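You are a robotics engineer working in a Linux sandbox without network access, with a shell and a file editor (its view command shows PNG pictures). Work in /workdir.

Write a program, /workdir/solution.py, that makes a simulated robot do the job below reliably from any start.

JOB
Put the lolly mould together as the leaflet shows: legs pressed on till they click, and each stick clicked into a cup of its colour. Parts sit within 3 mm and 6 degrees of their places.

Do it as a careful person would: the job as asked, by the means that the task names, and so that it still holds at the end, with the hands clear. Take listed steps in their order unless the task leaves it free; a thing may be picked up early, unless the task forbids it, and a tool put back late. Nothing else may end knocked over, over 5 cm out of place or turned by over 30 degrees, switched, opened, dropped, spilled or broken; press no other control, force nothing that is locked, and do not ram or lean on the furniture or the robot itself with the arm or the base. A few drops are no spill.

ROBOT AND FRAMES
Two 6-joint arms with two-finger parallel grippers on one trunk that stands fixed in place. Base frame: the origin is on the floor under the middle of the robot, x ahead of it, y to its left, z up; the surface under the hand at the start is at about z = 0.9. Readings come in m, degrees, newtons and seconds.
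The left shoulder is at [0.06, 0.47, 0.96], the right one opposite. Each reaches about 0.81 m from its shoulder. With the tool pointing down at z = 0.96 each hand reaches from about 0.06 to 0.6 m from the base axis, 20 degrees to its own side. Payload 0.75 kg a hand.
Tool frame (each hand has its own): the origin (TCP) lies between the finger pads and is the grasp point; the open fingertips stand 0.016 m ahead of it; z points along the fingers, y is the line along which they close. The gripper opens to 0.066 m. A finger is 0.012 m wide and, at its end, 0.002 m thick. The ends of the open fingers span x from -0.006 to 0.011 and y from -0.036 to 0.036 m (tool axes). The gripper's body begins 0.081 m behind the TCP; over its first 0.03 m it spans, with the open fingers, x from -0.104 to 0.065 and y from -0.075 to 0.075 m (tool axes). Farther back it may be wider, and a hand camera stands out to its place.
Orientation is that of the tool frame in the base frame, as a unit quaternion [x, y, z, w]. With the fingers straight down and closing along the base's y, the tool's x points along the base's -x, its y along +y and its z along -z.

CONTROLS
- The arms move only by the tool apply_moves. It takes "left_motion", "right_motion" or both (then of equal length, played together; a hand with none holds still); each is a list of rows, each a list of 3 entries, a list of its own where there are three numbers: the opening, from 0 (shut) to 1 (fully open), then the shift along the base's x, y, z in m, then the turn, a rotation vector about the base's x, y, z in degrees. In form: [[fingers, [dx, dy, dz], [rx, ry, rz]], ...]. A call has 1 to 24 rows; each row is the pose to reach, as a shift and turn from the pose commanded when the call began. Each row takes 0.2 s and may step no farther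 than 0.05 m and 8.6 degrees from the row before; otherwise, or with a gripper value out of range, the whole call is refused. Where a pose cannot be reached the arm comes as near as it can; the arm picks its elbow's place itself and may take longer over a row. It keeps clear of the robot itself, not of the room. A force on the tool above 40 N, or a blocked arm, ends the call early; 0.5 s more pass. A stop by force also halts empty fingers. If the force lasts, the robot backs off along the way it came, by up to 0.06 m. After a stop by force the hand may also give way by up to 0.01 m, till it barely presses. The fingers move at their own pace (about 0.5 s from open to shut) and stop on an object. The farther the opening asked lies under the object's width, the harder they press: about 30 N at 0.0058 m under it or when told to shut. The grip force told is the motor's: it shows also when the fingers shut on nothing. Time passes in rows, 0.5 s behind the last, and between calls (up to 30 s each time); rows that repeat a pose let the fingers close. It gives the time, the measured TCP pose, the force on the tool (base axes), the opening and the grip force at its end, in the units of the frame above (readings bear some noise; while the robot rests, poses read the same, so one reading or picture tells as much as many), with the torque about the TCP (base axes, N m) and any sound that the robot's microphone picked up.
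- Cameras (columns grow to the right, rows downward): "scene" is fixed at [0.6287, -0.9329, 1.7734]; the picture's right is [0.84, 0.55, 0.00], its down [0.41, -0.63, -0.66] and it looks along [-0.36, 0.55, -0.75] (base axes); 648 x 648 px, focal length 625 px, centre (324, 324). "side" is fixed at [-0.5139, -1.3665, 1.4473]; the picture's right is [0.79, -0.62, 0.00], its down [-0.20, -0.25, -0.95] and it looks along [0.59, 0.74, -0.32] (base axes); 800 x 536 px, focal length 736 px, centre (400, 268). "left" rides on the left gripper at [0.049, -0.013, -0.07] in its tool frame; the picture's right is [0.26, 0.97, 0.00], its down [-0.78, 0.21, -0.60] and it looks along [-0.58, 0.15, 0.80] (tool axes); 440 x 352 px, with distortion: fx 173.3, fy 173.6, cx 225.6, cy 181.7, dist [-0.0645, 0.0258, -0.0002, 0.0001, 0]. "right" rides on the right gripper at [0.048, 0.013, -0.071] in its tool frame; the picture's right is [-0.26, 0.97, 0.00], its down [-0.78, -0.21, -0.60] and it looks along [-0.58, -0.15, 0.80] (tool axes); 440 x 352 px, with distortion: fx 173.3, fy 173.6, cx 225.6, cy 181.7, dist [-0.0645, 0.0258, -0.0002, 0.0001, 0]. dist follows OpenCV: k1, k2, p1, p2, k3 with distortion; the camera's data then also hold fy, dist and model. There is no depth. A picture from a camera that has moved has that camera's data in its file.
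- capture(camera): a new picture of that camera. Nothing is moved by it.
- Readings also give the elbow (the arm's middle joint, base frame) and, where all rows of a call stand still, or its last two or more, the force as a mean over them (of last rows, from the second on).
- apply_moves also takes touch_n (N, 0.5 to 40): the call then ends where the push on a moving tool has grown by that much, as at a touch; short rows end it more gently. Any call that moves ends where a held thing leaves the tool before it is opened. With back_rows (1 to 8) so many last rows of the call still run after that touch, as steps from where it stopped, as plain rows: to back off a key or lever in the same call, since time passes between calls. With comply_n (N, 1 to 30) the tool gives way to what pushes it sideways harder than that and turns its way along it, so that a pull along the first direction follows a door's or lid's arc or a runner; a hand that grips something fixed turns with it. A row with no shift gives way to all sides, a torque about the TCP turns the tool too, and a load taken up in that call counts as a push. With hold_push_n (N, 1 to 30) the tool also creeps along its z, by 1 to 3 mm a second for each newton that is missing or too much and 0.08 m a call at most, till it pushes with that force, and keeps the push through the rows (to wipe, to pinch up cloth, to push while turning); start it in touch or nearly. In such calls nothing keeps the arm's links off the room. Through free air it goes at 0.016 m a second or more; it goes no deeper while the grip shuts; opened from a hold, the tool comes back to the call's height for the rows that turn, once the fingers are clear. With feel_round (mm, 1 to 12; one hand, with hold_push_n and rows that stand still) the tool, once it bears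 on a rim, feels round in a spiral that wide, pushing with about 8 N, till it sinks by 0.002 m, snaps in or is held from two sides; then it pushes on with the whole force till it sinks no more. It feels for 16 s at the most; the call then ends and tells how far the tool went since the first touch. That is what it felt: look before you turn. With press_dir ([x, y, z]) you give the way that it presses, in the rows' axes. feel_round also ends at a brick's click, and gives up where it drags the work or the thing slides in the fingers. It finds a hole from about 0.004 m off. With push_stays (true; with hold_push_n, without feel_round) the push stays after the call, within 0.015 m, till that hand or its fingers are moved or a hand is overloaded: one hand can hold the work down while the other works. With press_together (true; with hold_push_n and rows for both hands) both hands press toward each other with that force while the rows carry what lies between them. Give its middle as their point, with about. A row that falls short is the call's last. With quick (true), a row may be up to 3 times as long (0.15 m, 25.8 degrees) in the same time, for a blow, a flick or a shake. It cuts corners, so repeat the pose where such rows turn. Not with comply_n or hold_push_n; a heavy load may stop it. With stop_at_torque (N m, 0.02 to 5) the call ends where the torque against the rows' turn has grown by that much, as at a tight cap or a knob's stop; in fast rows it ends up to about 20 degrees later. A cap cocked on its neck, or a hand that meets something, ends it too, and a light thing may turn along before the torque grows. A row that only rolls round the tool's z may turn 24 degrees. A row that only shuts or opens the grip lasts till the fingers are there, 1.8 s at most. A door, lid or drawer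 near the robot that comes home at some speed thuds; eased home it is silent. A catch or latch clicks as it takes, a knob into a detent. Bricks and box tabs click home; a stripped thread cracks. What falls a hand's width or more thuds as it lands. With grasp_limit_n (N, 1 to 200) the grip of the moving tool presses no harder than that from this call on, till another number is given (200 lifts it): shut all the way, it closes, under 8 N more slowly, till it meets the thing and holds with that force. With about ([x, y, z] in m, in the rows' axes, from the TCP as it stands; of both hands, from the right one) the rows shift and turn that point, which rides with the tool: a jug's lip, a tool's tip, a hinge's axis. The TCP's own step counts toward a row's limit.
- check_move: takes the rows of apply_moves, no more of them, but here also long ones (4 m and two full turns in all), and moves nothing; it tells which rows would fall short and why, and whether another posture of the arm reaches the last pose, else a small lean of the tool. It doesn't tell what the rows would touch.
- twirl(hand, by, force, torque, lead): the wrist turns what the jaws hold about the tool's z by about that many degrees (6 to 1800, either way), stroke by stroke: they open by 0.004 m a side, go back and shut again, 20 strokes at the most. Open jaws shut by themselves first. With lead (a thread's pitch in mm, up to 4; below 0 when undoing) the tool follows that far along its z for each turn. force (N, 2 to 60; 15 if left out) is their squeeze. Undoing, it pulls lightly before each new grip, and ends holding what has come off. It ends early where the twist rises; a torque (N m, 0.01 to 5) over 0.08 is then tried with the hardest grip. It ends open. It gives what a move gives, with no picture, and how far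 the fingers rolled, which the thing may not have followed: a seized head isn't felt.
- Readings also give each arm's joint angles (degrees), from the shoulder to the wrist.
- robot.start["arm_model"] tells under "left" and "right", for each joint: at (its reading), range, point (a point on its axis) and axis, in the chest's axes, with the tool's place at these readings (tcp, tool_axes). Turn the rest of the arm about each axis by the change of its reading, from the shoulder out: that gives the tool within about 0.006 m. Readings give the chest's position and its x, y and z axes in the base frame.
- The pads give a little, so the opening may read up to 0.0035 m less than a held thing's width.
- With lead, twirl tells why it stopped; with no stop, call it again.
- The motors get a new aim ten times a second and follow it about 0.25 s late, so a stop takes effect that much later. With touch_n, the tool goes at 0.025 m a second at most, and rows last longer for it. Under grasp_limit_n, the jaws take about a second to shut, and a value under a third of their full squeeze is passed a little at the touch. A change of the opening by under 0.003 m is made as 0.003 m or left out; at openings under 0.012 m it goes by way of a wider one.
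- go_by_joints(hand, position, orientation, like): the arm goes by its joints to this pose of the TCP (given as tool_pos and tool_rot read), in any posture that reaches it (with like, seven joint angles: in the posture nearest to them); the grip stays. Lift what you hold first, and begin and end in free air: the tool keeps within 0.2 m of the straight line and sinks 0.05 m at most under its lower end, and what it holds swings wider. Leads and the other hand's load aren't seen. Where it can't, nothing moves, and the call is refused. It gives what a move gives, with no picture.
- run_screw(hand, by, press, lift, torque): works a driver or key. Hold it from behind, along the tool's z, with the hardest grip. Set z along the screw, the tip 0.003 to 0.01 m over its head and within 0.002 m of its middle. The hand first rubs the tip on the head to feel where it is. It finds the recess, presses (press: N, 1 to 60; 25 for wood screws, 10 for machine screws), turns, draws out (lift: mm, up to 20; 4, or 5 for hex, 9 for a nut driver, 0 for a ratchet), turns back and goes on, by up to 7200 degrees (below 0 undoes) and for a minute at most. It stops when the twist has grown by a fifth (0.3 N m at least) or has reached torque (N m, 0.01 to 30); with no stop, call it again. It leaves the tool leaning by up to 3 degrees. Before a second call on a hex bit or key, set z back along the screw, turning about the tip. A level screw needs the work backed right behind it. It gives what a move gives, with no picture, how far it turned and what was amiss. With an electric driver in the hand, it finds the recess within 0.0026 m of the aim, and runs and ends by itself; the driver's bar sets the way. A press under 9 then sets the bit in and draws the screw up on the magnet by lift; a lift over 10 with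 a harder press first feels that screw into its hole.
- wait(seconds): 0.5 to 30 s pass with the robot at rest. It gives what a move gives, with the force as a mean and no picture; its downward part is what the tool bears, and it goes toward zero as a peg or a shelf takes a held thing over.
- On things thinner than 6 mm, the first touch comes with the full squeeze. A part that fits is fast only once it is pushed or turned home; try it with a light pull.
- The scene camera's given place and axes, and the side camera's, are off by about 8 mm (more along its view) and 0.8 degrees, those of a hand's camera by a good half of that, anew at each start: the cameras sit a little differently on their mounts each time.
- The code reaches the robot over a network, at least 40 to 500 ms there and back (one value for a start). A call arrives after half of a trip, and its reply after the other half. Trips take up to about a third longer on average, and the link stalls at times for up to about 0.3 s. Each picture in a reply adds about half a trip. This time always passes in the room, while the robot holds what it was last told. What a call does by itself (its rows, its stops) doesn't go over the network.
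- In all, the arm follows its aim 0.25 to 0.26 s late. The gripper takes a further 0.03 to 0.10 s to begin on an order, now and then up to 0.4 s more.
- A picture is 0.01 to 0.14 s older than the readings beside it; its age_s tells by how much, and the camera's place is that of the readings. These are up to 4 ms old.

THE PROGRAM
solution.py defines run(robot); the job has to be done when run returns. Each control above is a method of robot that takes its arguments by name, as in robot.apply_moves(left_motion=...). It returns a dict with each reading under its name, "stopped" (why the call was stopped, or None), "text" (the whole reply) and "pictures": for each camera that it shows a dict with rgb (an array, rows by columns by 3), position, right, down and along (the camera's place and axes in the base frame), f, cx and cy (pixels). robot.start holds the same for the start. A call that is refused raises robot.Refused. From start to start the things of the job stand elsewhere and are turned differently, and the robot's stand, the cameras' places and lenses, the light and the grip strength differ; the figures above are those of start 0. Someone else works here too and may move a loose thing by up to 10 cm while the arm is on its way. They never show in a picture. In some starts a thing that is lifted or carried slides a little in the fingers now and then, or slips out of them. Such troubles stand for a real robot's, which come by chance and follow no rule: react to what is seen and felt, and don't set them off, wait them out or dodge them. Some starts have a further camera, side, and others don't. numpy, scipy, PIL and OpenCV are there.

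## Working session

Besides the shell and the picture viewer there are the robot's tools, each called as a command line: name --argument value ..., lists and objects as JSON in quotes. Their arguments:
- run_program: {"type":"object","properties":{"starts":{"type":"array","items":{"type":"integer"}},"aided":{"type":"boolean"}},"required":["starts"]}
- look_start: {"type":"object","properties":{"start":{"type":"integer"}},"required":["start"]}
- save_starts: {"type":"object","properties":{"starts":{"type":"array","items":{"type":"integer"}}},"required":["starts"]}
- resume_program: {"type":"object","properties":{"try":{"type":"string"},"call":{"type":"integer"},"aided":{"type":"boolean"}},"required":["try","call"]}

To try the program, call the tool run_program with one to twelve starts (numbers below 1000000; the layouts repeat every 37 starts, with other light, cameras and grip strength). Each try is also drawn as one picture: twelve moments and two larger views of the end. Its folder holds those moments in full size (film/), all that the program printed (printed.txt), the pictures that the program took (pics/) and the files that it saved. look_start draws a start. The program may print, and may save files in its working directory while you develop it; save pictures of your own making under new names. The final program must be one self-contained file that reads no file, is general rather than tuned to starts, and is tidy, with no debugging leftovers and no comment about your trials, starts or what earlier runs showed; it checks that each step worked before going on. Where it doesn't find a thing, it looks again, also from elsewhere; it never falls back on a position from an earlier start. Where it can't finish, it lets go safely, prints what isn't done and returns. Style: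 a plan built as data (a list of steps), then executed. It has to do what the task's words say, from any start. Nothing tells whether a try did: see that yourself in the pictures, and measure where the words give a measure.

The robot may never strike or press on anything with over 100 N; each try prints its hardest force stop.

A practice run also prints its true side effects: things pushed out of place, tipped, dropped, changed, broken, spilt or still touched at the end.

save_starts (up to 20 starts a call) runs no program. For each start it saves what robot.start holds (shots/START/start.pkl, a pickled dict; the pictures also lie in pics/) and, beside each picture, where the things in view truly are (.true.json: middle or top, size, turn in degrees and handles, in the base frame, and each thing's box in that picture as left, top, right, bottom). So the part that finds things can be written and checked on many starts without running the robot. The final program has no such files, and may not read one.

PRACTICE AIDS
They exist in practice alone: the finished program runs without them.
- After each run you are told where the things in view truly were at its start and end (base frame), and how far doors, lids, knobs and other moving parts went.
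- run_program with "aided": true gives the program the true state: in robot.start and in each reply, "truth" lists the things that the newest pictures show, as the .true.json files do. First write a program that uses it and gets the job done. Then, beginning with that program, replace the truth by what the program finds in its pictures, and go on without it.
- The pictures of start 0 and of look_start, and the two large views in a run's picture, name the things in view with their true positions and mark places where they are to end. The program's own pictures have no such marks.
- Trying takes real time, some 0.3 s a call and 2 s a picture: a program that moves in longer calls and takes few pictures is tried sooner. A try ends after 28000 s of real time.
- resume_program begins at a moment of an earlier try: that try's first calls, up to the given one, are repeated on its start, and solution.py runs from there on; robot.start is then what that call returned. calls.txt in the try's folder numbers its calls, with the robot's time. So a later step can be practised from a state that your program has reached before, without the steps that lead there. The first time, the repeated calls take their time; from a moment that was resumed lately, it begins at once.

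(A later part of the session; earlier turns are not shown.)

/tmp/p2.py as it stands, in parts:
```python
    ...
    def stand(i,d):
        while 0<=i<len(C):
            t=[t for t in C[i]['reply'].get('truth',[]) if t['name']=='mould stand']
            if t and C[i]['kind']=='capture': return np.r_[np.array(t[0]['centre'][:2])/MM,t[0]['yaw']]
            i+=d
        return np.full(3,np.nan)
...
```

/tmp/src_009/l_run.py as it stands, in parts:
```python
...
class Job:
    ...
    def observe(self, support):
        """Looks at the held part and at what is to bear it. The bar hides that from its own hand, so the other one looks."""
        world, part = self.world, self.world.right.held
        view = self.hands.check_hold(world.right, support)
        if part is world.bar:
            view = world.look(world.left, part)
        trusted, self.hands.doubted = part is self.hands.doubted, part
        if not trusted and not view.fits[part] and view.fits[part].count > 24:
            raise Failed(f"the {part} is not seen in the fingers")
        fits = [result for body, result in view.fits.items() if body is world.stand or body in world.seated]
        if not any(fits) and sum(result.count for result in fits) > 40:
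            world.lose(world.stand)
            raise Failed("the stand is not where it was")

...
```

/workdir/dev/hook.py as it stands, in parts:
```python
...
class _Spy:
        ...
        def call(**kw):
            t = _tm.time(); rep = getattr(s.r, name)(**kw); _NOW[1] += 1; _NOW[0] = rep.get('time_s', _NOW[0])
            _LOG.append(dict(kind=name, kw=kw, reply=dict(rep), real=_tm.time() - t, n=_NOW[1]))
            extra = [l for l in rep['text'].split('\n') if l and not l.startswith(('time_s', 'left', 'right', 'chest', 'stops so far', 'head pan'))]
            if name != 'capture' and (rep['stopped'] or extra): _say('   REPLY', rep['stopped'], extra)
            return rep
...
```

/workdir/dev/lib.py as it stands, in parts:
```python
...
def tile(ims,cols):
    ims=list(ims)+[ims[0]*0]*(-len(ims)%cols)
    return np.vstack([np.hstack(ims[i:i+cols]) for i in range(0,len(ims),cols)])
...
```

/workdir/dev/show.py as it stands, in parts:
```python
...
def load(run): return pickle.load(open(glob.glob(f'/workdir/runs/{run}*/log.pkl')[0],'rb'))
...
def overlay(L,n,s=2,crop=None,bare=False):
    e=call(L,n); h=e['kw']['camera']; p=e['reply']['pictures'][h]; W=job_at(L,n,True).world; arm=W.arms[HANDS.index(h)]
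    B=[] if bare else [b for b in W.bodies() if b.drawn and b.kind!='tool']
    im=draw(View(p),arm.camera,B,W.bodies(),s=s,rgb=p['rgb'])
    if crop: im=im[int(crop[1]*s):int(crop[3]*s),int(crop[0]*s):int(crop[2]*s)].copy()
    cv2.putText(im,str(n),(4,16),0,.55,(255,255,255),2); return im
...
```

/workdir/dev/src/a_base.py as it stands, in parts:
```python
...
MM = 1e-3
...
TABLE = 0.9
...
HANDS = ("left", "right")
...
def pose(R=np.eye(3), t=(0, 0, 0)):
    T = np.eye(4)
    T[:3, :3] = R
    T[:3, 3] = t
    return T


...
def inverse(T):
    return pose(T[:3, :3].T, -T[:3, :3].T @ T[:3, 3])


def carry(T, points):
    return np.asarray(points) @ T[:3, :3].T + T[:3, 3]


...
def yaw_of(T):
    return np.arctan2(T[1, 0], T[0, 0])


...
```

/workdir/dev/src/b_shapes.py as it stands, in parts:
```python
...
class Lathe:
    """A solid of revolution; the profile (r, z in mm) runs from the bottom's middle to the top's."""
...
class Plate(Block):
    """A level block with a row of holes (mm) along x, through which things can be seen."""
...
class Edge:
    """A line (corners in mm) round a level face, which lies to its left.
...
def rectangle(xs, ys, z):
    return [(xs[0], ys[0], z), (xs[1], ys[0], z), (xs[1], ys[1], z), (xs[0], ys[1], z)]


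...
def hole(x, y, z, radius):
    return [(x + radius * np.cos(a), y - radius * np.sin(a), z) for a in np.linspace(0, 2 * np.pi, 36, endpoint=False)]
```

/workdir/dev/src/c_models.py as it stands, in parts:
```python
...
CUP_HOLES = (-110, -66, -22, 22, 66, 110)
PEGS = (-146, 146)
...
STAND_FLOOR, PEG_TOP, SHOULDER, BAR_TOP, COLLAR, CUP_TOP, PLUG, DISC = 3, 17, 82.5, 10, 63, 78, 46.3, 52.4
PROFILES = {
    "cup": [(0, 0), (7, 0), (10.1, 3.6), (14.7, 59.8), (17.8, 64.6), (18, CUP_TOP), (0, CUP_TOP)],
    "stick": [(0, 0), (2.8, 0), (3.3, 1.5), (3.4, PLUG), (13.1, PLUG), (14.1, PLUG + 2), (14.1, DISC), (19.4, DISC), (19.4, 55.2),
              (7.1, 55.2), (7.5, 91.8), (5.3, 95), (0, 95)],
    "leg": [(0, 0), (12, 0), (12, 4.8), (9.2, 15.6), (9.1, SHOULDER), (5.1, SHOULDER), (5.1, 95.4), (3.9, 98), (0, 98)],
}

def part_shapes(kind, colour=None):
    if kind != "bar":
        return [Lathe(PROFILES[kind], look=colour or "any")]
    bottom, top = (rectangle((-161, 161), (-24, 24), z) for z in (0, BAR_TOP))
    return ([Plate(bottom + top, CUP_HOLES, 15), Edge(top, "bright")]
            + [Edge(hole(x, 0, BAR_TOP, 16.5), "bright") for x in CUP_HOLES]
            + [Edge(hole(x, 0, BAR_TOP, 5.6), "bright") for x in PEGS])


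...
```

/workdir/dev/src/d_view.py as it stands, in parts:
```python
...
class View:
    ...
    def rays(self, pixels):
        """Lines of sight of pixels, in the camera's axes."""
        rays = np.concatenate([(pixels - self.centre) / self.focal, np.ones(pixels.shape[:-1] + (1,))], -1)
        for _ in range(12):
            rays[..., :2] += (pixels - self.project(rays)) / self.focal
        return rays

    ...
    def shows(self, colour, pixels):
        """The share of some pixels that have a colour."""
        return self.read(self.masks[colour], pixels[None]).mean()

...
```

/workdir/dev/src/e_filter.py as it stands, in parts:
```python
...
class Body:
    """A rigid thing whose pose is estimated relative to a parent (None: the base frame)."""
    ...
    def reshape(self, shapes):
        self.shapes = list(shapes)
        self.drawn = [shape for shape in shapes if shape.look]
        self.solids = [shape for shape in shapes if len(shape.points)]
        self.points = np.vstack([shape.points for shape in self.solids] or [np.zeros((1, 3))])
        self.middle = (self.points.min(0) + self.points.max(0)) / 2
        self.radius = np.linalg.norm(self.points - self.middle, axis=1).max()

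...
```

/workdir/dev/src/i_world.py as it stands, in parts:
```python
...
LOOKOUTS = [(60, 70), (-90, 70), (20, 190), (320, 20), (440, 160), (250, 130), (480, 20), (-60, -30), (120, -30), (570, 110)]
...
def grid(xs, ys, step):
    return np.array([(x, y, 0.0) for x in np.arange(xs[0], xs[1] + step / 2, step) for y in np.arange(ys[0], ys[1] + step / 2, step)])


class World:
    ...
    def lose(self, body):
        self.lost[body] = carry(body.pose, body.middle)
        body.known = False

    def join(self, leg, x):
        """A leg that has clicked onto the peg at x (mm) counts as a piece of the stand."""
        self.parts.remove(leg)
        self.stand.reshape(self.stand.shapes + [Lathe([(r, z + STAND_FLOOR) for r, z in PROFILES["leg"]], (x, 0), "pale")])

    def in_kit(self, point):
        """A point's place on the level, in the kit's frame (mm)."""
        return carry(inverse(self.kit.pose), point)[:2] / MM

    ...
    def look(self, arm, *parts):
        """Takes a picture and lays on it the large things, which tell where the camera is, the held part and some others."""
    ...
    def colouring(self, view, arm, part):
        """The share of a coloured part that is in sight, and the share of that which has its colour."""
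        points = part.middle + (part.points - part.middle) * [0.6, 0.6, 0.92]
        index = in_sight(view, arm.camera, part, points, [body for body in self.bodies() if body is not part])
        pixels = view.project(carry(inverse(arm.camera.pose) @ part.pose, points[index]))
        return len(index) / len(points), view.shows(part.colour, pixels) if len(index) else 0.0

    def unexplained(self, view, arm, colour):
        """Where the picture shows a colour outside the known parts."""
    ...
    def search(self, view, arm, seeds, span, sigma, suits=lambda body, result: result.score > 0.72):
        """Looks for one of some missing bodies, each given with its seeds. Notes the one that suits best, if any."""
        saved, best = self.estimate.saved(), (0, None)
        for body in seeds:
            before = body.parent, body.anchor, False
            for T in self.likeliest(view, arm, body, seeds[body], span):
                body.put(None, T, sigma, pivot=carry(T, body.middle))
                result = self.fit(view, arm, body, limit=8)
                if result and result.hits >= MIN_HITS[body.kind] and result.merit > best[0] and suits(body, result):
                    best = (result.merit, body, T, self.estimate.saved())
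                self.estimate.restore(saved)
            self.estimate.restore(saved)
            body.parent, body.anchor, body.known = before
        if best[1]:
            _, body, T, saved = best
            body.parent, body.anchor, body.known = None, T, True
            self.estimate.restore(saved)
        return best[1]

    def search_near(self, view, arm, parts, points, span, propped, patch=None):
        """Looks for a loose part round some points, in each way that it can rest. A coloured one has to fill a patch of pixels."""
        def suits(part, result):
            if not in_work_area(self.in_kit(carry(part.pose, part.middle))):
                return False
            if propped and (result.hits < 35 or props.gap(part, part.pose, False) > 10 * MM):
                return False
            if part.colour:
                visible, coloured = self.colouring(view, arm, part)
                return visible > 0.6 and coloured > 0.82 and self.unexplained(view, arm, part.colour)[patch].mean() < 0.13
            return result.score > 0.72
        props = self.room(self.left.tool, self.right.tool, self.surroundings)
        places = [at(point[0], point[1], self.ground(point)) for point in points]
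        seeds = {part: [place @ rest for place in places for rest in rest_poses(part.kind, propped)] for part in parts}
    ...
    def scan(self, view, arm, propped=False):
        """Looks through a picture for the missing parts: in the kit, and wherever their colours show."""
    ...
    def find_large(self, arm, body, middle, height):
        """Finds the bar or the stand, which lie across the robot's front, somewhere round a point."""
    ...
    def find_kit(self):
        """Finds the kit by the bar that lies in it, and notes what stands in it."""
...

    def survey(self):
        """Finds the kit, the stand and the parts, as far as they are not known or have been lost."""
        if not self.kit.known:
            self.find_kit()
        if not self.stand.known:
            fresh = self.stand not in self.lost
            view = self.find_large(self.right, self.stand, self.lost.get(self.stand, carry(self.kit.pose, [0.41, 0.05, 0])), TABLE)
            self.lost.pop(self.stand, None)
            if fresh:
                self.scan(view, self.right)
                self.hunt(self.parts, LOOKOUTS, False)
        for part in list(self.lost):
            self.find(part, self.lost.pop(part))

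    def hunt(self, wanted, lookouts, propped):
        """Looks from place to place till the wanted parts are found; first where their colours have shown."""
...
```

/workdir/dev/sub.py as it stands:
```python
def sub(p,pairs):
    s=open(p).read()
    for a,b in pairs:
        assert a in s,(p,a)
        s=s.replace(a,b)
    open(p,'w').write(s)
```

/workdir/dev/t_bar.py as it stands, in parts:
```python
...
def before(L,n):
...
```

View /workdir/v/a.png

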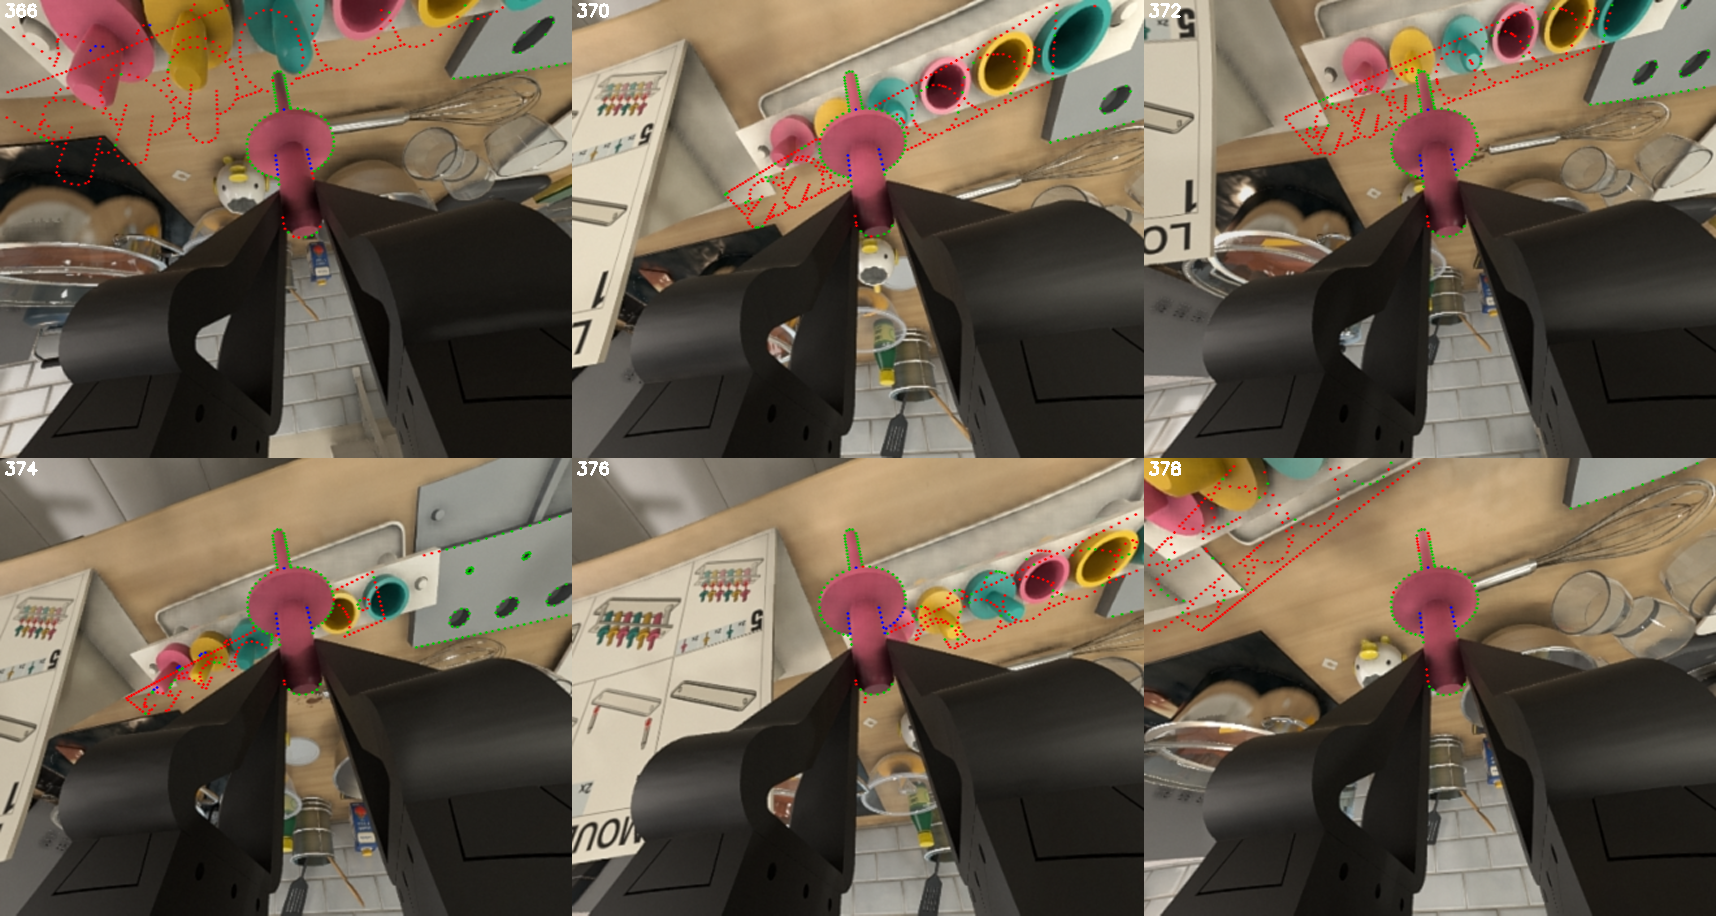

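```bash
cd /workdir/runs; sed -n 452,472p 010_start50/trace.txt | cut -c1-200; echo; sed -n 83,122p 010_start70/trace.txt | cut -c1-200; echo; sed -n 338,352p 010_start70/trace.txt | cut -c1-200; echo;  grep -n "search \['leg'\] leg" 010_start58/trace.txt | head
```

```text
 346   792 !! CHAOS    drop pink stick [ 397.5  -37.8 1021.4]
 347   794    REPLY None ['heard: thud']
 348   798 !! FAILED a part has slipped out of the fingers
 349   799    grip r gap 0.0 F [6.8 5.2 4. ]
 350   801    grip r gap 29.1 F [5.6 6.9 4. ]
 351   803    glide r miss [-0.9 -1.1  0.1] [-0.1 -0.1  0.3] F [ 0.9 -0.7 -3.8]
 351   803  inspect right [ 432.8 -206.3  928.8]
 353   804    watch r stand 0.87/166/0.7 bar 0.99/144/1.6 kit 0.96/26/0.6 err [-1.4  1.  -1.7] [0.7 2.7 1.2] 
 353   804    search ['pink stick'] pink stick (array([217.7,  71.1]), array([ 0.9, -0.1, -0.3]))
 353   804    missing [] []
 353   804 FETCH pink stick at 22 mm real 1899
 353   804 !! FAILED no stick could be taken
 353   804  inspect left [386.  -40.8 929.1]
 356   815    watch l kit 0.98/218/0.6 stand 0.59/115/0.7! bar 1.00/28/1.2 err [ 0.1 -1.2 -1.8] [-4.  -0.3  0.3] 
 356   815    search ['pink stick'] pink stick (array([229. ,  72.3]), array([ 0.9, -0.1, -0.3]))
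 356   815    missing [] []
 356   815 FETCH pink stick at 22 mm real 1915
 356   815  take left pink stick lean 125 w 6 [387.3 -49.4 935.3]
 358   824    watch l kit 0.98/87/0.7 stand 0.72/61/1.6 bar 0.92/53/1.5 stick 0.88/115/3.2 err [ 0.3 -0.3 -1.6] [-2.6 -2.   0.2] 
 359   827    glide l miss [-0.2 -0.4 -0.3] [ 0.1 -0.2  0.1] F [-5.8  8.4  0.3]
 360   828    grip l gap 4.2 F [-2.9  4.9  1.5]

  61   142    glide l miss [-0.5  0.7 -0.1] [0.1 0.2 0. ] F [-0.4  0.1 -4.2]
  61   142  hand over
  62   144 !! CHAOS    drop bar [293.3 128.1 987.5]
  64   149 !! FAILED a part has slipped out of the fingers
  65   150    grip l gap 0.0 F [-5.8  7.1 -3.9]
  66   152    grip l gap 28.1 F [-4.4  7.3 -2.3]
  67   154    glide l miss [ 0.7 -0.1 -0.3] [ 0.  -0.  -0.1] F [-6.3  7.7 -6.6]
  67   154  inspect left [322.6  70.1 929.8]
  70   160    watch l kit 0.98/328/0.8 stand 0.83/48/1.1 err [-0.4  1.5 -4.9] [-0.7  2.4  2. ] 
  70   160    missing ['bar'] []
  70   160    search ['bar'] bar (array([-0.2,  1.8]), array([ 0., -0.,  1.]))
  70   160 FETCH bar at 0 mm real 396
  70   160  take left bar lean -0 w 14 [294.1 127.7 914.5]
  72   170    watch l bar 0.90/368/0.7 kit 0.99/143/1.4 stand 0.69/13/0.5! err [-0.3  1.5 -5.5] [-0.3  4.2  2.5] 
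  73   173    glide l miss [-0.2 -0.9  0.4] [-0.2 -0.1  0.1] F [ 0.1 -0.6  2.3]
  74   175    grip l gap 10.0 F [ 2.1 -3.3  5.2]
  75   177    glide l miss [-0.1  0.3  0.4] [0.1 0.  0. ] F [ 1.2 -1.3 -5.4]
  75   177  hand over
  78   185    watch l kit 0.97/150/0.6 stand 0.88/43/1.0 bar 0.96/255/0.2 err [ 1.4 -1.1 -5.1] [ 0.6 -1.9  2.5]  held [0.1 0.3 0.2] [ 0.   0.1 -0.4]
  80   191    watch r kit 0.84/93/0.8 bar 0.99/358/0.9 err [ 0.2 -1.  -2.3] [-0.1  1.4 -2.8] 
  81   193    glide r miss [0.6 1.2 0.7] [ 0.5 -0.  -0.2] F [ 0.6 -0.3  3.7]
  82   195    grip r gap 47.4 F [-2.3 -1.6  0.8]
  83   197    grip l gap 28.1 F [ 4.7 -8.7  2.2]
  84   199    glide l miss [0.5 0.5 0. ] [-0.3 -0.1 -0.2] F [-4.8  9.6 -6.3]
  85   204 SEAT bar at 0 mm
  90   224    watch r stand 0.50/34/0.7! bar 0.93/507/0.3 err [ 0.9  0.2 -2.5] [-2.5 -2.3  1.5]  held [-0.1  0.3 -0.3] [ 0.3 -0.1  0.1]
  91   224    watch l stand 0.84/210/0.9 kit 0.95/21/0.6 bar 0.58/129/0.9! err [-0.7  2.  -5.2] [6.  5.1 7.3] 
  91   224 !! FAILED the bar is not seen in the fingers
  91   224    off 0.6 up 53.1 tilt 0.5 [-0.3 -0.2 52.3]
  92   227    glide r miss [-0.  -0.3 -0.1] [ 0. -0. -0.] F [3.8 2.7 0. ]
  93   229    grip r gap 47.4 F [ 2.6  3.1 -0.1]
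  93   229 FETCH bar at 0 mm real 562
  93   229 SEAT bar at 0 mm
  97   241    watch r stand 0.47/32/0.7! bar 0.93/506/0.0 err [ 0.9  0.3 -2.5] [-2.4 -2.3  1.5]  held [-0.1  0.3 -0.3] [ 0.3 -0.1  0.1]
  98   241    watch l stand 0.87/210/0.6 kit 0.95/21/0.4 bar 0.66/134/0.7! err [-0.6  1.9 -5.3] [5.6 5.1 7.2] 
  98   241    off 0.7 up 48.9 tilt 0.5 [ 0.4  0.3 48.5]
  99   246    glide r miss [ 0.9  0.8 -0.1] [ 0.   0.1 -0.1] F [1.5 0.4 2.4]
 100   246    watch r stand 0.56/27/0.6! bar 0.94/507/0.1 err [ 0.9  0.2 -2.5] [-2.5 -2.4  1.4]  held [-0.1  0.3 -0.3] [ 0.3 -0.1  0.1]
 101   246    watch l stand 0.80/200/0.9 kit 0.95/20/0.3 bar 0.93/257/0.8 err [-0.6  1.9 -5.4] [5.7 5.  7.1] 
 101   246    off 2.1 up 20.4 tilt 0.4 [ 1.1  0.7 19.7]

 267   629    off 1.4 up 29.0 tilt 0.8 [-0.5  1.3 29. ]
 268   632    glide r miss [-1.2 -0.   2.4] [-0.1  0.   0.1] F [-0.1  0.9  6.3]
 269   634    grip r gap 20.4 F [-1.7 -3.1 -1.5]
 270   636    glide r miss [ 1.6 -1.5 -2.5] [-0.2 -0.3 -0.1] F [-2.2 -1.8 -4. ]
 270   636  take left yellow stick lean 90 w 6 [240.7  -5.9 941.1]
 273   654    watch l kit 1.00/146/1.0 stand 1.00/22/0.7 stick 0.64/108/3.3! err [-0.3  1.6 -5.7] [-0.6  2.6 -0.1] 
 273   654 !! FAILED the yellow stick is not where it was
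 273   654  inspect left [285.8  -8.6 929.6]
 275   658    watch l kit 0.96/271/1.4 stand 0.79/38/0.3 bar 1.00/17/1.2 err [-0.1  1.7 -5.1] [2.3 1.7 4.1] 
 275   658    search ['yellow stick'] None 
 275   658    search ['yellow stick'] None 
 275   658    missing ['yellow stick'] [('y', array([132., -13.]))]
 275   658  inspect left [290.6  71.2 929.6]
 277   665    watch l kit 0.99/264/0.9 stand 0.73/51/0.9 bar 1.00/13/1.2 err [-0.7  1.5 -5.1] [0.4 1.4 2.3] 
 277   665    search ['yellow stick'] yellow stick (array([135.4,  -9.3]), array([ 0.9, -0. ,  0.4]))

63:  42    94    search ['leg'] leg (array([306.2, 225.7]), array([-0.1,  1. , -0. ]))
81:  51   120    search ['leg'] leg (array([318.8, 230.6]), array([-0.1,  1. , -0. ]))
107:  63   147    search ['leg'] leg (array([552.6, 106.3]), array([-0., -0.,  1.]))
```

```bash
cd /workdir/dev; python3 - <<'E'
from show import *
ims=[overlay(load(r),n,1.9) for r,n in (('010_start50',254),('010_start70',91),('010_start70',273),('010_start58',42))]
cv2.imwrite('/workdir/v/a.png',tile(ims,2))
E
sed -n 52,112p ../runs/010_start58/trace.txt | cut -c1-170
```

```text
  33    72    glide l miss [ 0.6 -1.6 -1.1] [-0.2  0.1  0.1] F [-0.4  0.8 -3.9]
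  33    72  set down [425.4   1.2 920.7]
  35    80 !! CHAOS    drop leg [ 366.8  316.2 1034.9]
  36    82    REPLY None ['heard: thud']
  37    86 !! FAILED a part has slipped out of the fingers
  38    88    grip l gap 0.0 F [ 6.4 -8.5  2.8]
  39    90    grip l gap 32.0 F [-2.1  2.9 -1.4]
  40    92    glide l miss [-1.1 -0.8  0.4] [ 0.1 -0.2 -0.3] F [  6.5 -10.1   2.5]
  40    92  inspect left [424.8  -1.8 929.7]
  42    94    watch l kit 0.98/167/1.7 stand 0.93/116/0.5 bar 1.00/21/0.9 err [ 3.3 -2.2  0.6] [ -4.1 -12.6  -3.7] 
  42    94    missing ['leg'] []
  42    94    search ['leg'] leg (array([306.2, 225.7]), array([-0.1,  1. , -0. ]))
  42    94 FETCH leg at -146 mm real 222
  42    94 !! FAILED no leg could be taken
  42    94  inspect right [ 563.7 -171.4  929.5]
  44   102    watch r  err [ 0.5 -0.9 -3. ] [-3.9 -2.4  0.3] 
  44   102    missing ['leg'] []
  44   102    search ['leg'] None 
  44   102  inspect right [565.  -91.4 929.6]
  47   110    watch r kit 1.00/14/0.2 err [ 0.5 -0.8 -3. ] [-3.7 -2.3  0.2] 
  47   110    missing ['leg'] []
  47   110    search ['leg'] None 
  47   110  inspect right [ 562.5 -251.3  929.5]
  49   116    watch r  err [ 0.7 -0.7 -2.8] [-3.3 -3.   0.2] 
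  49   116    missing ['leg'] []
  49   116    search ['leg'] None 
  49   116  inspect right [ 643.8 -172.6  929.5]
  51   120    watch r  err [ 0.6 -0.8 -2.9] [-3.6 -2.7  0.2] 
  51   120    missing ['leg'] []
  51   120    search ['leg'] leg (array([318.8, 230.6]), array([-0.1,  1. , -0. ]))
  51   120 FETCH leg at -146 mm real 281
  51   120 !! FAILED no leg could be taken
  51   120  inspect right [ 568.1 -184.   929.5]
  53   125    watch r  err [ 0.5 -0.8 -3. ] [-3.7 -2.4  0.4] 
  53   125    missing ['leg'] []
  53   125    search ['leg'] None 
  53   125  inspect right [ 569.4 -104.   929.6]
  55   129    watch r kit 1.00/15/0.1 err [ 0.5 -0.8 -3. ] [-3.7 -2.3  0.4] 
  55   129    missing ['leg'] []
  55   129    search ['leg'] None 
  55   129  inspect right [ 566.9 -264.   929.5]
  57   134    watch r  err [ 0.7 -0.7 -2.8] [-3.3 -3.   0.3] 
  57   134    missing ['leg'] []
  57   134    search ['leg'] None 
  57   134  inspect right [ 648.1 -185.3  929.5]
  59   138    watch r  err [ 0.6 -0.8 -2.9] [-3.5 -2.7  0.3] 
  59   138    missing ['leg'] []
  59   138    search ['leg'] None 
  59   138  inspect right [ 498.2 -182.9  929.6]
  61   142    watch r stand 0.90/128/0.4 kit 0.95/19/1.2 err [ 0.5 -0.8 -2.9] [-3.1 -2.8  0. ] 
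  61   142    missing ['leg'] []
  61   142    search ['leg'] None 
  61   142  inspect right [ 493.  -255.   929.5]
  63   147    watch r stand 0.89/159/0.8 err [ 0.6 -0.7 -2.7] [-2.5 -3.1  1.1] 
  63   147    missing ['leg'] []
  63   147    search ['leg'] leg (array([552.6, 106.3]), array([-0., -0.,  1.]))
  63   147 FETCH leg at -146 mm real 354
  63   147  take right leg lean 22 w 18 [ 438.3 -366.   902.8]
  65   154    watch r stand 1.00/69/1.2 leg 0.76/80/1.6 err [-0.  -0.6 -3.2] [-4.1  0.1  2.5] 
  66   156    glide r miss [-0.7  0.2 -2. ] [ 0.2  0.5 -0.1] F [ 0.4 -0.1  2. ]
  67   157    grip r gap 16.4 F [0.9 0.1 3.1]
```

View /workdir/v/a.png

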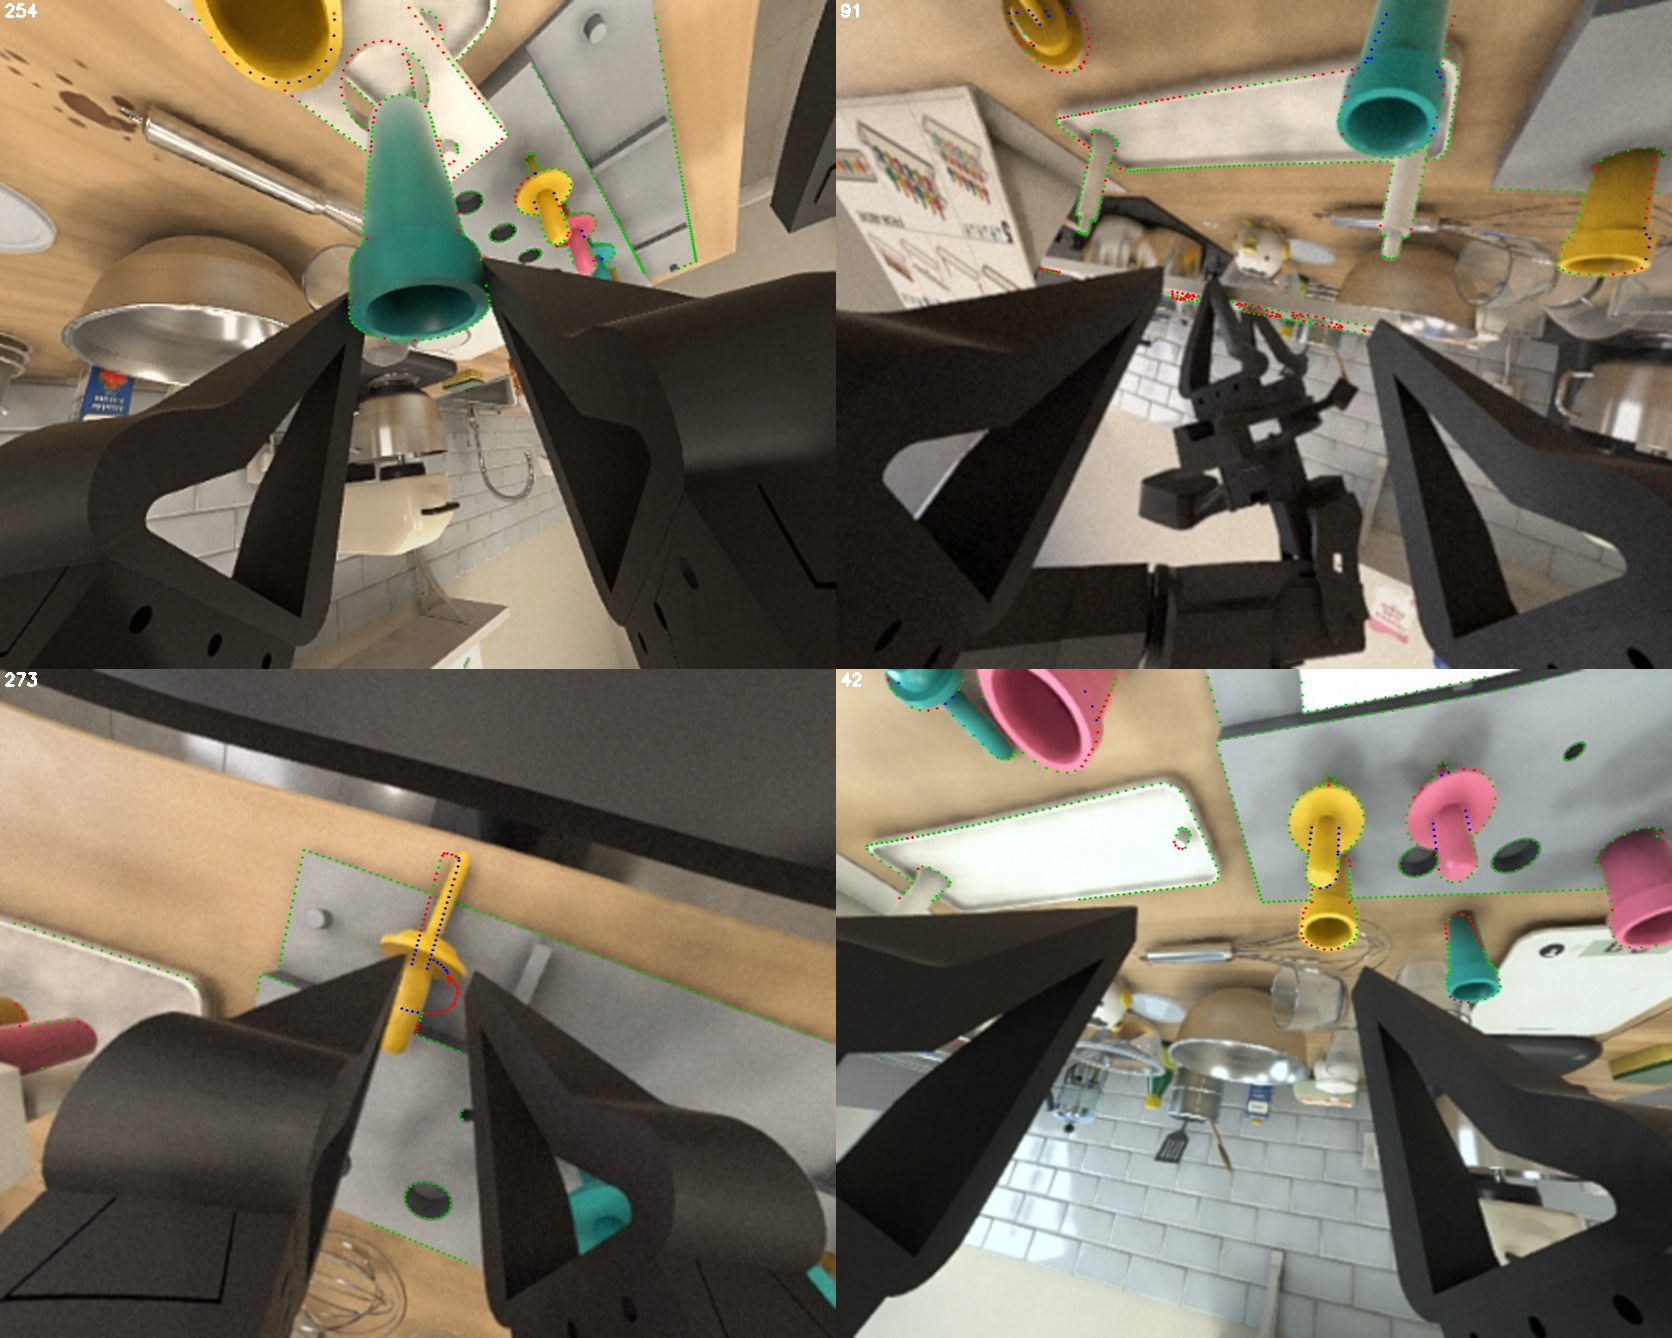

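```bash
cd /workdir/dev; rm -rf /tmp/src_010; cp -r src /tmp/src_010; python3 - <<'E'
import json
t=json.load(open('/workdir/shots/0/pics/000_scene.true.json'))
t=t if isinstance(t,list) else t.get('things',t)
print([ (x['name']) for x in t])
from sub import sub
sub('src/c_models.py',[('''def part_shapes(kind, colour=None):
    if kind != "bar":
        return [Lathe(PROFILES[kind], look=colour or "any")]
    bottom, top = (rectangle((-161, 161), (-24, 24), z) for z in (0, BAR_TOP))
    return ([Plate(bottom + top, CUP_HOLES, 15), Edge(top, "bright")]
            + [Edge(hole(x, 0, BAR_TOP, 16.5), "bright") for x in CUP_HOLES]
            + [Edge(hole(x, 0, BAR_TOP, 5.6), "bright") for x in PEGS])
''','''def part_shapes(kind, look=None, x=0, z=0):
    """A part at the origin, or at its place on the stand."""
    if kind != "bar":
        return [Lathe([(r, z + height) for r, height in PROFILES[kind]], (x, 0), look or "any")]
    bottom, top = (rectangle((-161, 161), (-24, 24), z + height) for height in (0, BAR_TOP))
    return ([Plate(bottom + top, CUP_HOLES, 15), Edge(top, "bright")]
            + [Edge(hole(along, 0, z + BAR_TOP, r), "bright") for row, r in ((CUP_HOLES, 16.5), (PEGS, 5.6)) for along in row])
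''')])
sub('src/i_world.py',[('''        self.lost[body] = carry(body.pose, body.middle)
        body.known = False
''','''        """Notes that a thing has to be looked for. Till the stand is found, its old place is kept clear of."""
        self.lost[body] = carry(body.pose, body.middle)
        body.known = body is self.stand
'''),
('''self.stand.reshape(self.stand.shapes + [Lathe([(r, z + STAND_FLOOR) for r, z in PROFILES["leg"]], (x, 0), "pale")])''','''self.stand.reshape(self.stand.shapes + part_shapes("leg", "pale", x, STAND_FLOOR))'''),
('''            before = body.parent, body.anchor, False
''','''            before = body.parent, body.anchor, body.known
'''),
('''        """The share of a coloured part that is in sight, and the share of that which has its colour."""''','''        """The share of a part that is in sight, and the share of that which has the part's colour, if it has one."""'''),
('''view.shows(part.colour, pixels) if len(index) else 0.0''','''view.shows(part.colour, pixels) if len(index) and part.colour else 0.0'''),
('''            if part.colour:
                visible, coloured = self.colouring(view, arm, part)
                return visible > 0.6 and coloured > 0.82 and self.unexplained(view, arm, part.colour)[patch].mean() < 0.13
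            return result.score > 0.72
''','''            visible, coloured = self.colouring(view, arm, part)
            if part.colour:
                return visible > 0.6 and coloured > 0.82 and self.unexplained(view, arm, part.colour)[patch].mean() < 0.13
            return visible > 0.6 and result.score > (0.72 if part is self.bar else 0.85)
'''),
('''    def survey(self):
        """Finds the kit, the stand and the parts, as far as they are not known or have been lost."""
        if not self.kit.known:
            self.find_kit()
        if not self.stand.known:
            fresh = self.stand not in self.lost
            view = self.find_large(self.right, self.stand, self.lost.get(self.stand, carry(self.kit.pose, [0.41, 0.05, 0])), TABLE)
            self.lost.pop(self.stand, None)
            if fresh:
                self.scan(view, self.right)
                self.hunt(self.parts, LOOKOUTS, False)
''','''    def find_mould(self):
        """Finds the stand anew. What it bears counts as pieces of it meanwhile."""
        own = self.stand.shapes
        for part in self.seated:
            x, _, z = carry(inverse(self.stand.pose), part.pose[:3, 3]) / MM
            self.stand.reshape(self.stand.shapes + part_shapes(part.kind, part.colour, x, z))
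            part.known = False
        try:
            self.find_large(self.right, self.stand, self.lost[self.stand], TABLE)
            del self.lost[self.stand]
        finally:
            self.stand.reshape(own)
            for part in self.seated:
                part.known = True

    def survey(self):
        """Finds the kit, the stand and the parts, as far as they are not known or have been lost."""
        if not self.kit.known:
            self.find_kit()
        if not self.stand.known:
            self.scan(self.find_large(self.right, self.stand, carry(self.kit.pose, [0.41, 0.05, 0]), TABLE), self.right)
            self.hunt(self.parts, LOOKOUTS, False)
        if self.stand in self.lost:
            self.find_mould()
''')])
sub('src/l_run.py',[('''        if not any(fits) and sum(result.count for result in fits) > 40:''','''        if max(result.score for result in fits) < 0.5 and sum(result.count for result in fits) > 40:''')])
E
cat > t_mould.py <<'E'
from t_bar import *
for run,ns in (('010_start59',(370,372,374,376,378,380)),('010_start50',(258,260,262,264)),('010_start50',None)):
    L=load(run)
    if not ns: ns=[e['n'] for e in L if e['kind']=='capture' and 79<e['n']<86]
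    for n in ns:
        job,rep=before(L,n); W=job.world; W.stand.known=True
        W.lose(W.stand); t0=time.time()
        tr=[t for t in call(L,n)['reply']['truth'] if 'stand' in t['name'] and 'leg' not in t['name']]
        views=[W.look(W.right)]
        W.inspect=lambda *a: views.pop() if views else None
        if tr: W.lost[W.stand]=np.array(tr[0]['centre'])+[.04,-.05,0]
        try: W.find_mould(); ok=1
        except Failed: ok=0
        print(run,n,len(W.seated),ok,'%.0fs'%(time.time()-t0),(W.stand.pose[:2,3]-tr[0]['centre'][:2])/MM if tr else None, np.degrees(yaw_of(W.stand.pose)).round(1), tr and tr[0]['yaw'])
E
python3 t_mould.py
```

```text
['mould stand', 'holder bar', 'lolly cup', 'lolly cup', 'lolly cup', 'lolly cup', 'lolly cup', 'lolly cup', 'stand leg', 'stand leg', 'lolly stick', 'lolly stick', 'lolly stick', 'lolly stick', 'lolly stick', 'lolly stick']
010_start59 370 10 1 7s [-0.4 -1.7] -86.5 -86.0
010_start59 372 10 1 6s [-0.6 -1.8] -86.7 -86.0
010_start59 374 10 1 6s [-1.2 -2.6] -86.6 -86.0
010_start59 376 10 1 6s [-0.7 -4.1] -86.3 -86.0
010_start59 378 10 1 6s [-0.5 -1.3] -86.2 -86.0
010_start59 380 10 0 5s [+27.9 -53.0] -77.6 -86.0
010_start50 258 6 1 6s [+3.9 +3.1] -90.0 -90.0
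010_start50 260 6 0 6s [+3.7 +2.7] -90.0 -90.0
010_start50 262 6 1 5s [+4.1 +3.1] -89.9 -90.0
010_start50 264 6 1 5s [+4.0 +3.1] -90.0 -90.0
010_start50 84 0 1 3s [+2.1 +0.7] -90.3 -90.0
```

```bash
cd /workdir/dev; cat > t_leg.py <<'E'
from t_bar import *
L=load(sys.argv[1])
ns=[e['n'] for e in L if e['kind']=='capture' and int(sys.argv[2])<=e['n']<=int(sys.argv[3])]
for n in ns:
    job,rep=before(L,n); W=job.world; arm=W.arms[HANDS.index(call(L,n)['kw']['camera'])]
    if arm.held: continue
    legs=[p for p in W.parts if p.kind=='leg']; part=legs[-1] if legs else Body(W.estimate,'leg',part_shapes('leg')); part.known=False
    view=W.look(arm); C=arm.camera.pose; ray=C[:3,:3]@view.rays(np.array([225.,110])); point=C[:3,3]+ray*(TABLE+.03-C[2,3])/ray[2]
    out=[]
    for propped in (False,True):
        t0=time.time(); seen=[]; f=W.fit
        def spy(*a,**k):
            r=f(*a,**k); seen.append((round(r.score,2),r.hits,W.in_kit(carry(part.pose,part.middle)).round().tolist())); return r
        W.fit=spy
        r=W.search_near(view,arm,[part],point+grid((-.08,.08),(-.08,.08),.08),42*MM,propped); W.fit=f
        out.append((bool(r) and (carry(part.pose,part.middle)/MM).round().tolist(),max([s for s in seen if s[1]>19],default=None),'%.0fs'%(time.time()-t0))); part.known=False
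    print(n,arm.hand,out,[t['centre'] for t in rep['truth'] if t['name']=='stand leg'],flush=True)
E
python3 t_leg.py 010_start58 1 63 | cut -c1-260
```

```text
Traceback (most recent call last):
  File "/workdir/dev/t_leg.py", line 5, in <module>
    job,rep=before(L,n); W=job.world; arm=W.arms[HANDS.index(call(L,n)['kw']['camera'])]
            ~~~~~~^^^^^
  File "/workdir/dev/t_bar.py", line 6, in before
    j=max(j for j in range(i) if L[j]['kind']=='state')
ValueError: max() iterable argument is empty
```

```bash
cd /workdir/dev; python3 t_leg.py 010_start58 8 63 | cut -c1-260
```

```text
9 left [(False, (0.48, 30, [-77.0, 206.0]), '2s'), (False, (0.71, 42, [50.0, 213.0]), '14s')] [[0.331, 0.38, 0.955], [0.329, -0.002, 0.955]]
11 left [(False, (0.82, 36, [-277.0, 193.0]), '3s'), ([467.0, 338.0, 971.0], (0.89, 47, [-150.0, 128.0]), '15s')] [[0.331, 0.38, 0.955], [0.329, -0.002, 0.955]]
13 right [([332.0, -2.0, 954.0], (0.94, 65, [190.0, -2.0]), '3s'), ([333.0, -1.0, 954.0], (0.94, 65, [190.0, -2.0]), '21s')] [[0.331, 0.38, 0.955], [0.329, -0.002, 0.955]]
30 left [([339.0, 379.0, 954.0], (0.93, 62, [-191.0, -3.0]), '3s'), ([340.0, 379.0, 954.0], (0.94, 63, [-191.0, -3.0]), '30s')] [[0.331, 0.38, 0.955], [0.436, -0.365, 0.953]]
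44 right [(False, (0.7, 40, [320.0, 235.0]), '3s'), (False, (0.76, 56, [338.0, 210.0]), '15s')] [[0.417, 0.305, 0.93], [0.436, -0.365, 0.953]]
47 right [(False, (0.69, 38, [301.0, 234.0]), '3s'), (False, (0.76, 44, [324.0, 211.0]), '16s')] [[0.417, 0.305, 0.93], [0.436, -0.365, 0.953]]
49 right [(False, (0.62, 31, [324.0, 229.0]), '2s'), (False, (0.72, 48, [366.0, 224.0]), '14s')] [[0.417, 0.305, 0.93], [0.436, -0.365, 0.953]]
51 right [(False, None, '3s'), (False, None, '13s')] [[0.417, 0.305, 0.93], [0.436, -0.365, 0.953]]
53 right [(False, (0.63, 33, [319.0, 231.0]), '3s'), (False, (0.76, 44, [336.0, 224.0]), '15s')] [[0.417, 0.305, 0.93], [0.436, -0.365, 0.953]]
55 right [(False, (0.68, 40, [299.0, 233.0]), '2s'), (False, (0.76, 56, [331.0, 214.0]), '15s')] [[0.417, 0.305, 0.93], [0.436, -0.365, 0.953]]
57 right [(False, (0.62, 31, [336.0, 235.0]), '2s'), (False, (0.72, 28, [489.0, 262.0]), '13s')] [[0.417, 0.305, 0.93], [0.436, -0.365, 0.953]]
59 right [(False, None, '2s'), (False, None, '15s')] [[0.417, 0.305, 0.93], [0.436, -0.365, 0.953]]
61 right [(False, (0.76, 39, [331.0, 227.0]), '2s'), (False, (0.82, 41, [325.0, 224.0]), '15s')] [[0.417, 0.305, 0.93], [0.436, -0.365, 0.953]]
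63 right [(False, (0.47, 21, [361.0, 233.0]), '2s'), (False, (0.81, 25, [349.0, 222.0]), '17s')] [[0.417, 0.305, 0.93], [0.436, -0.365, 0.953]]
```

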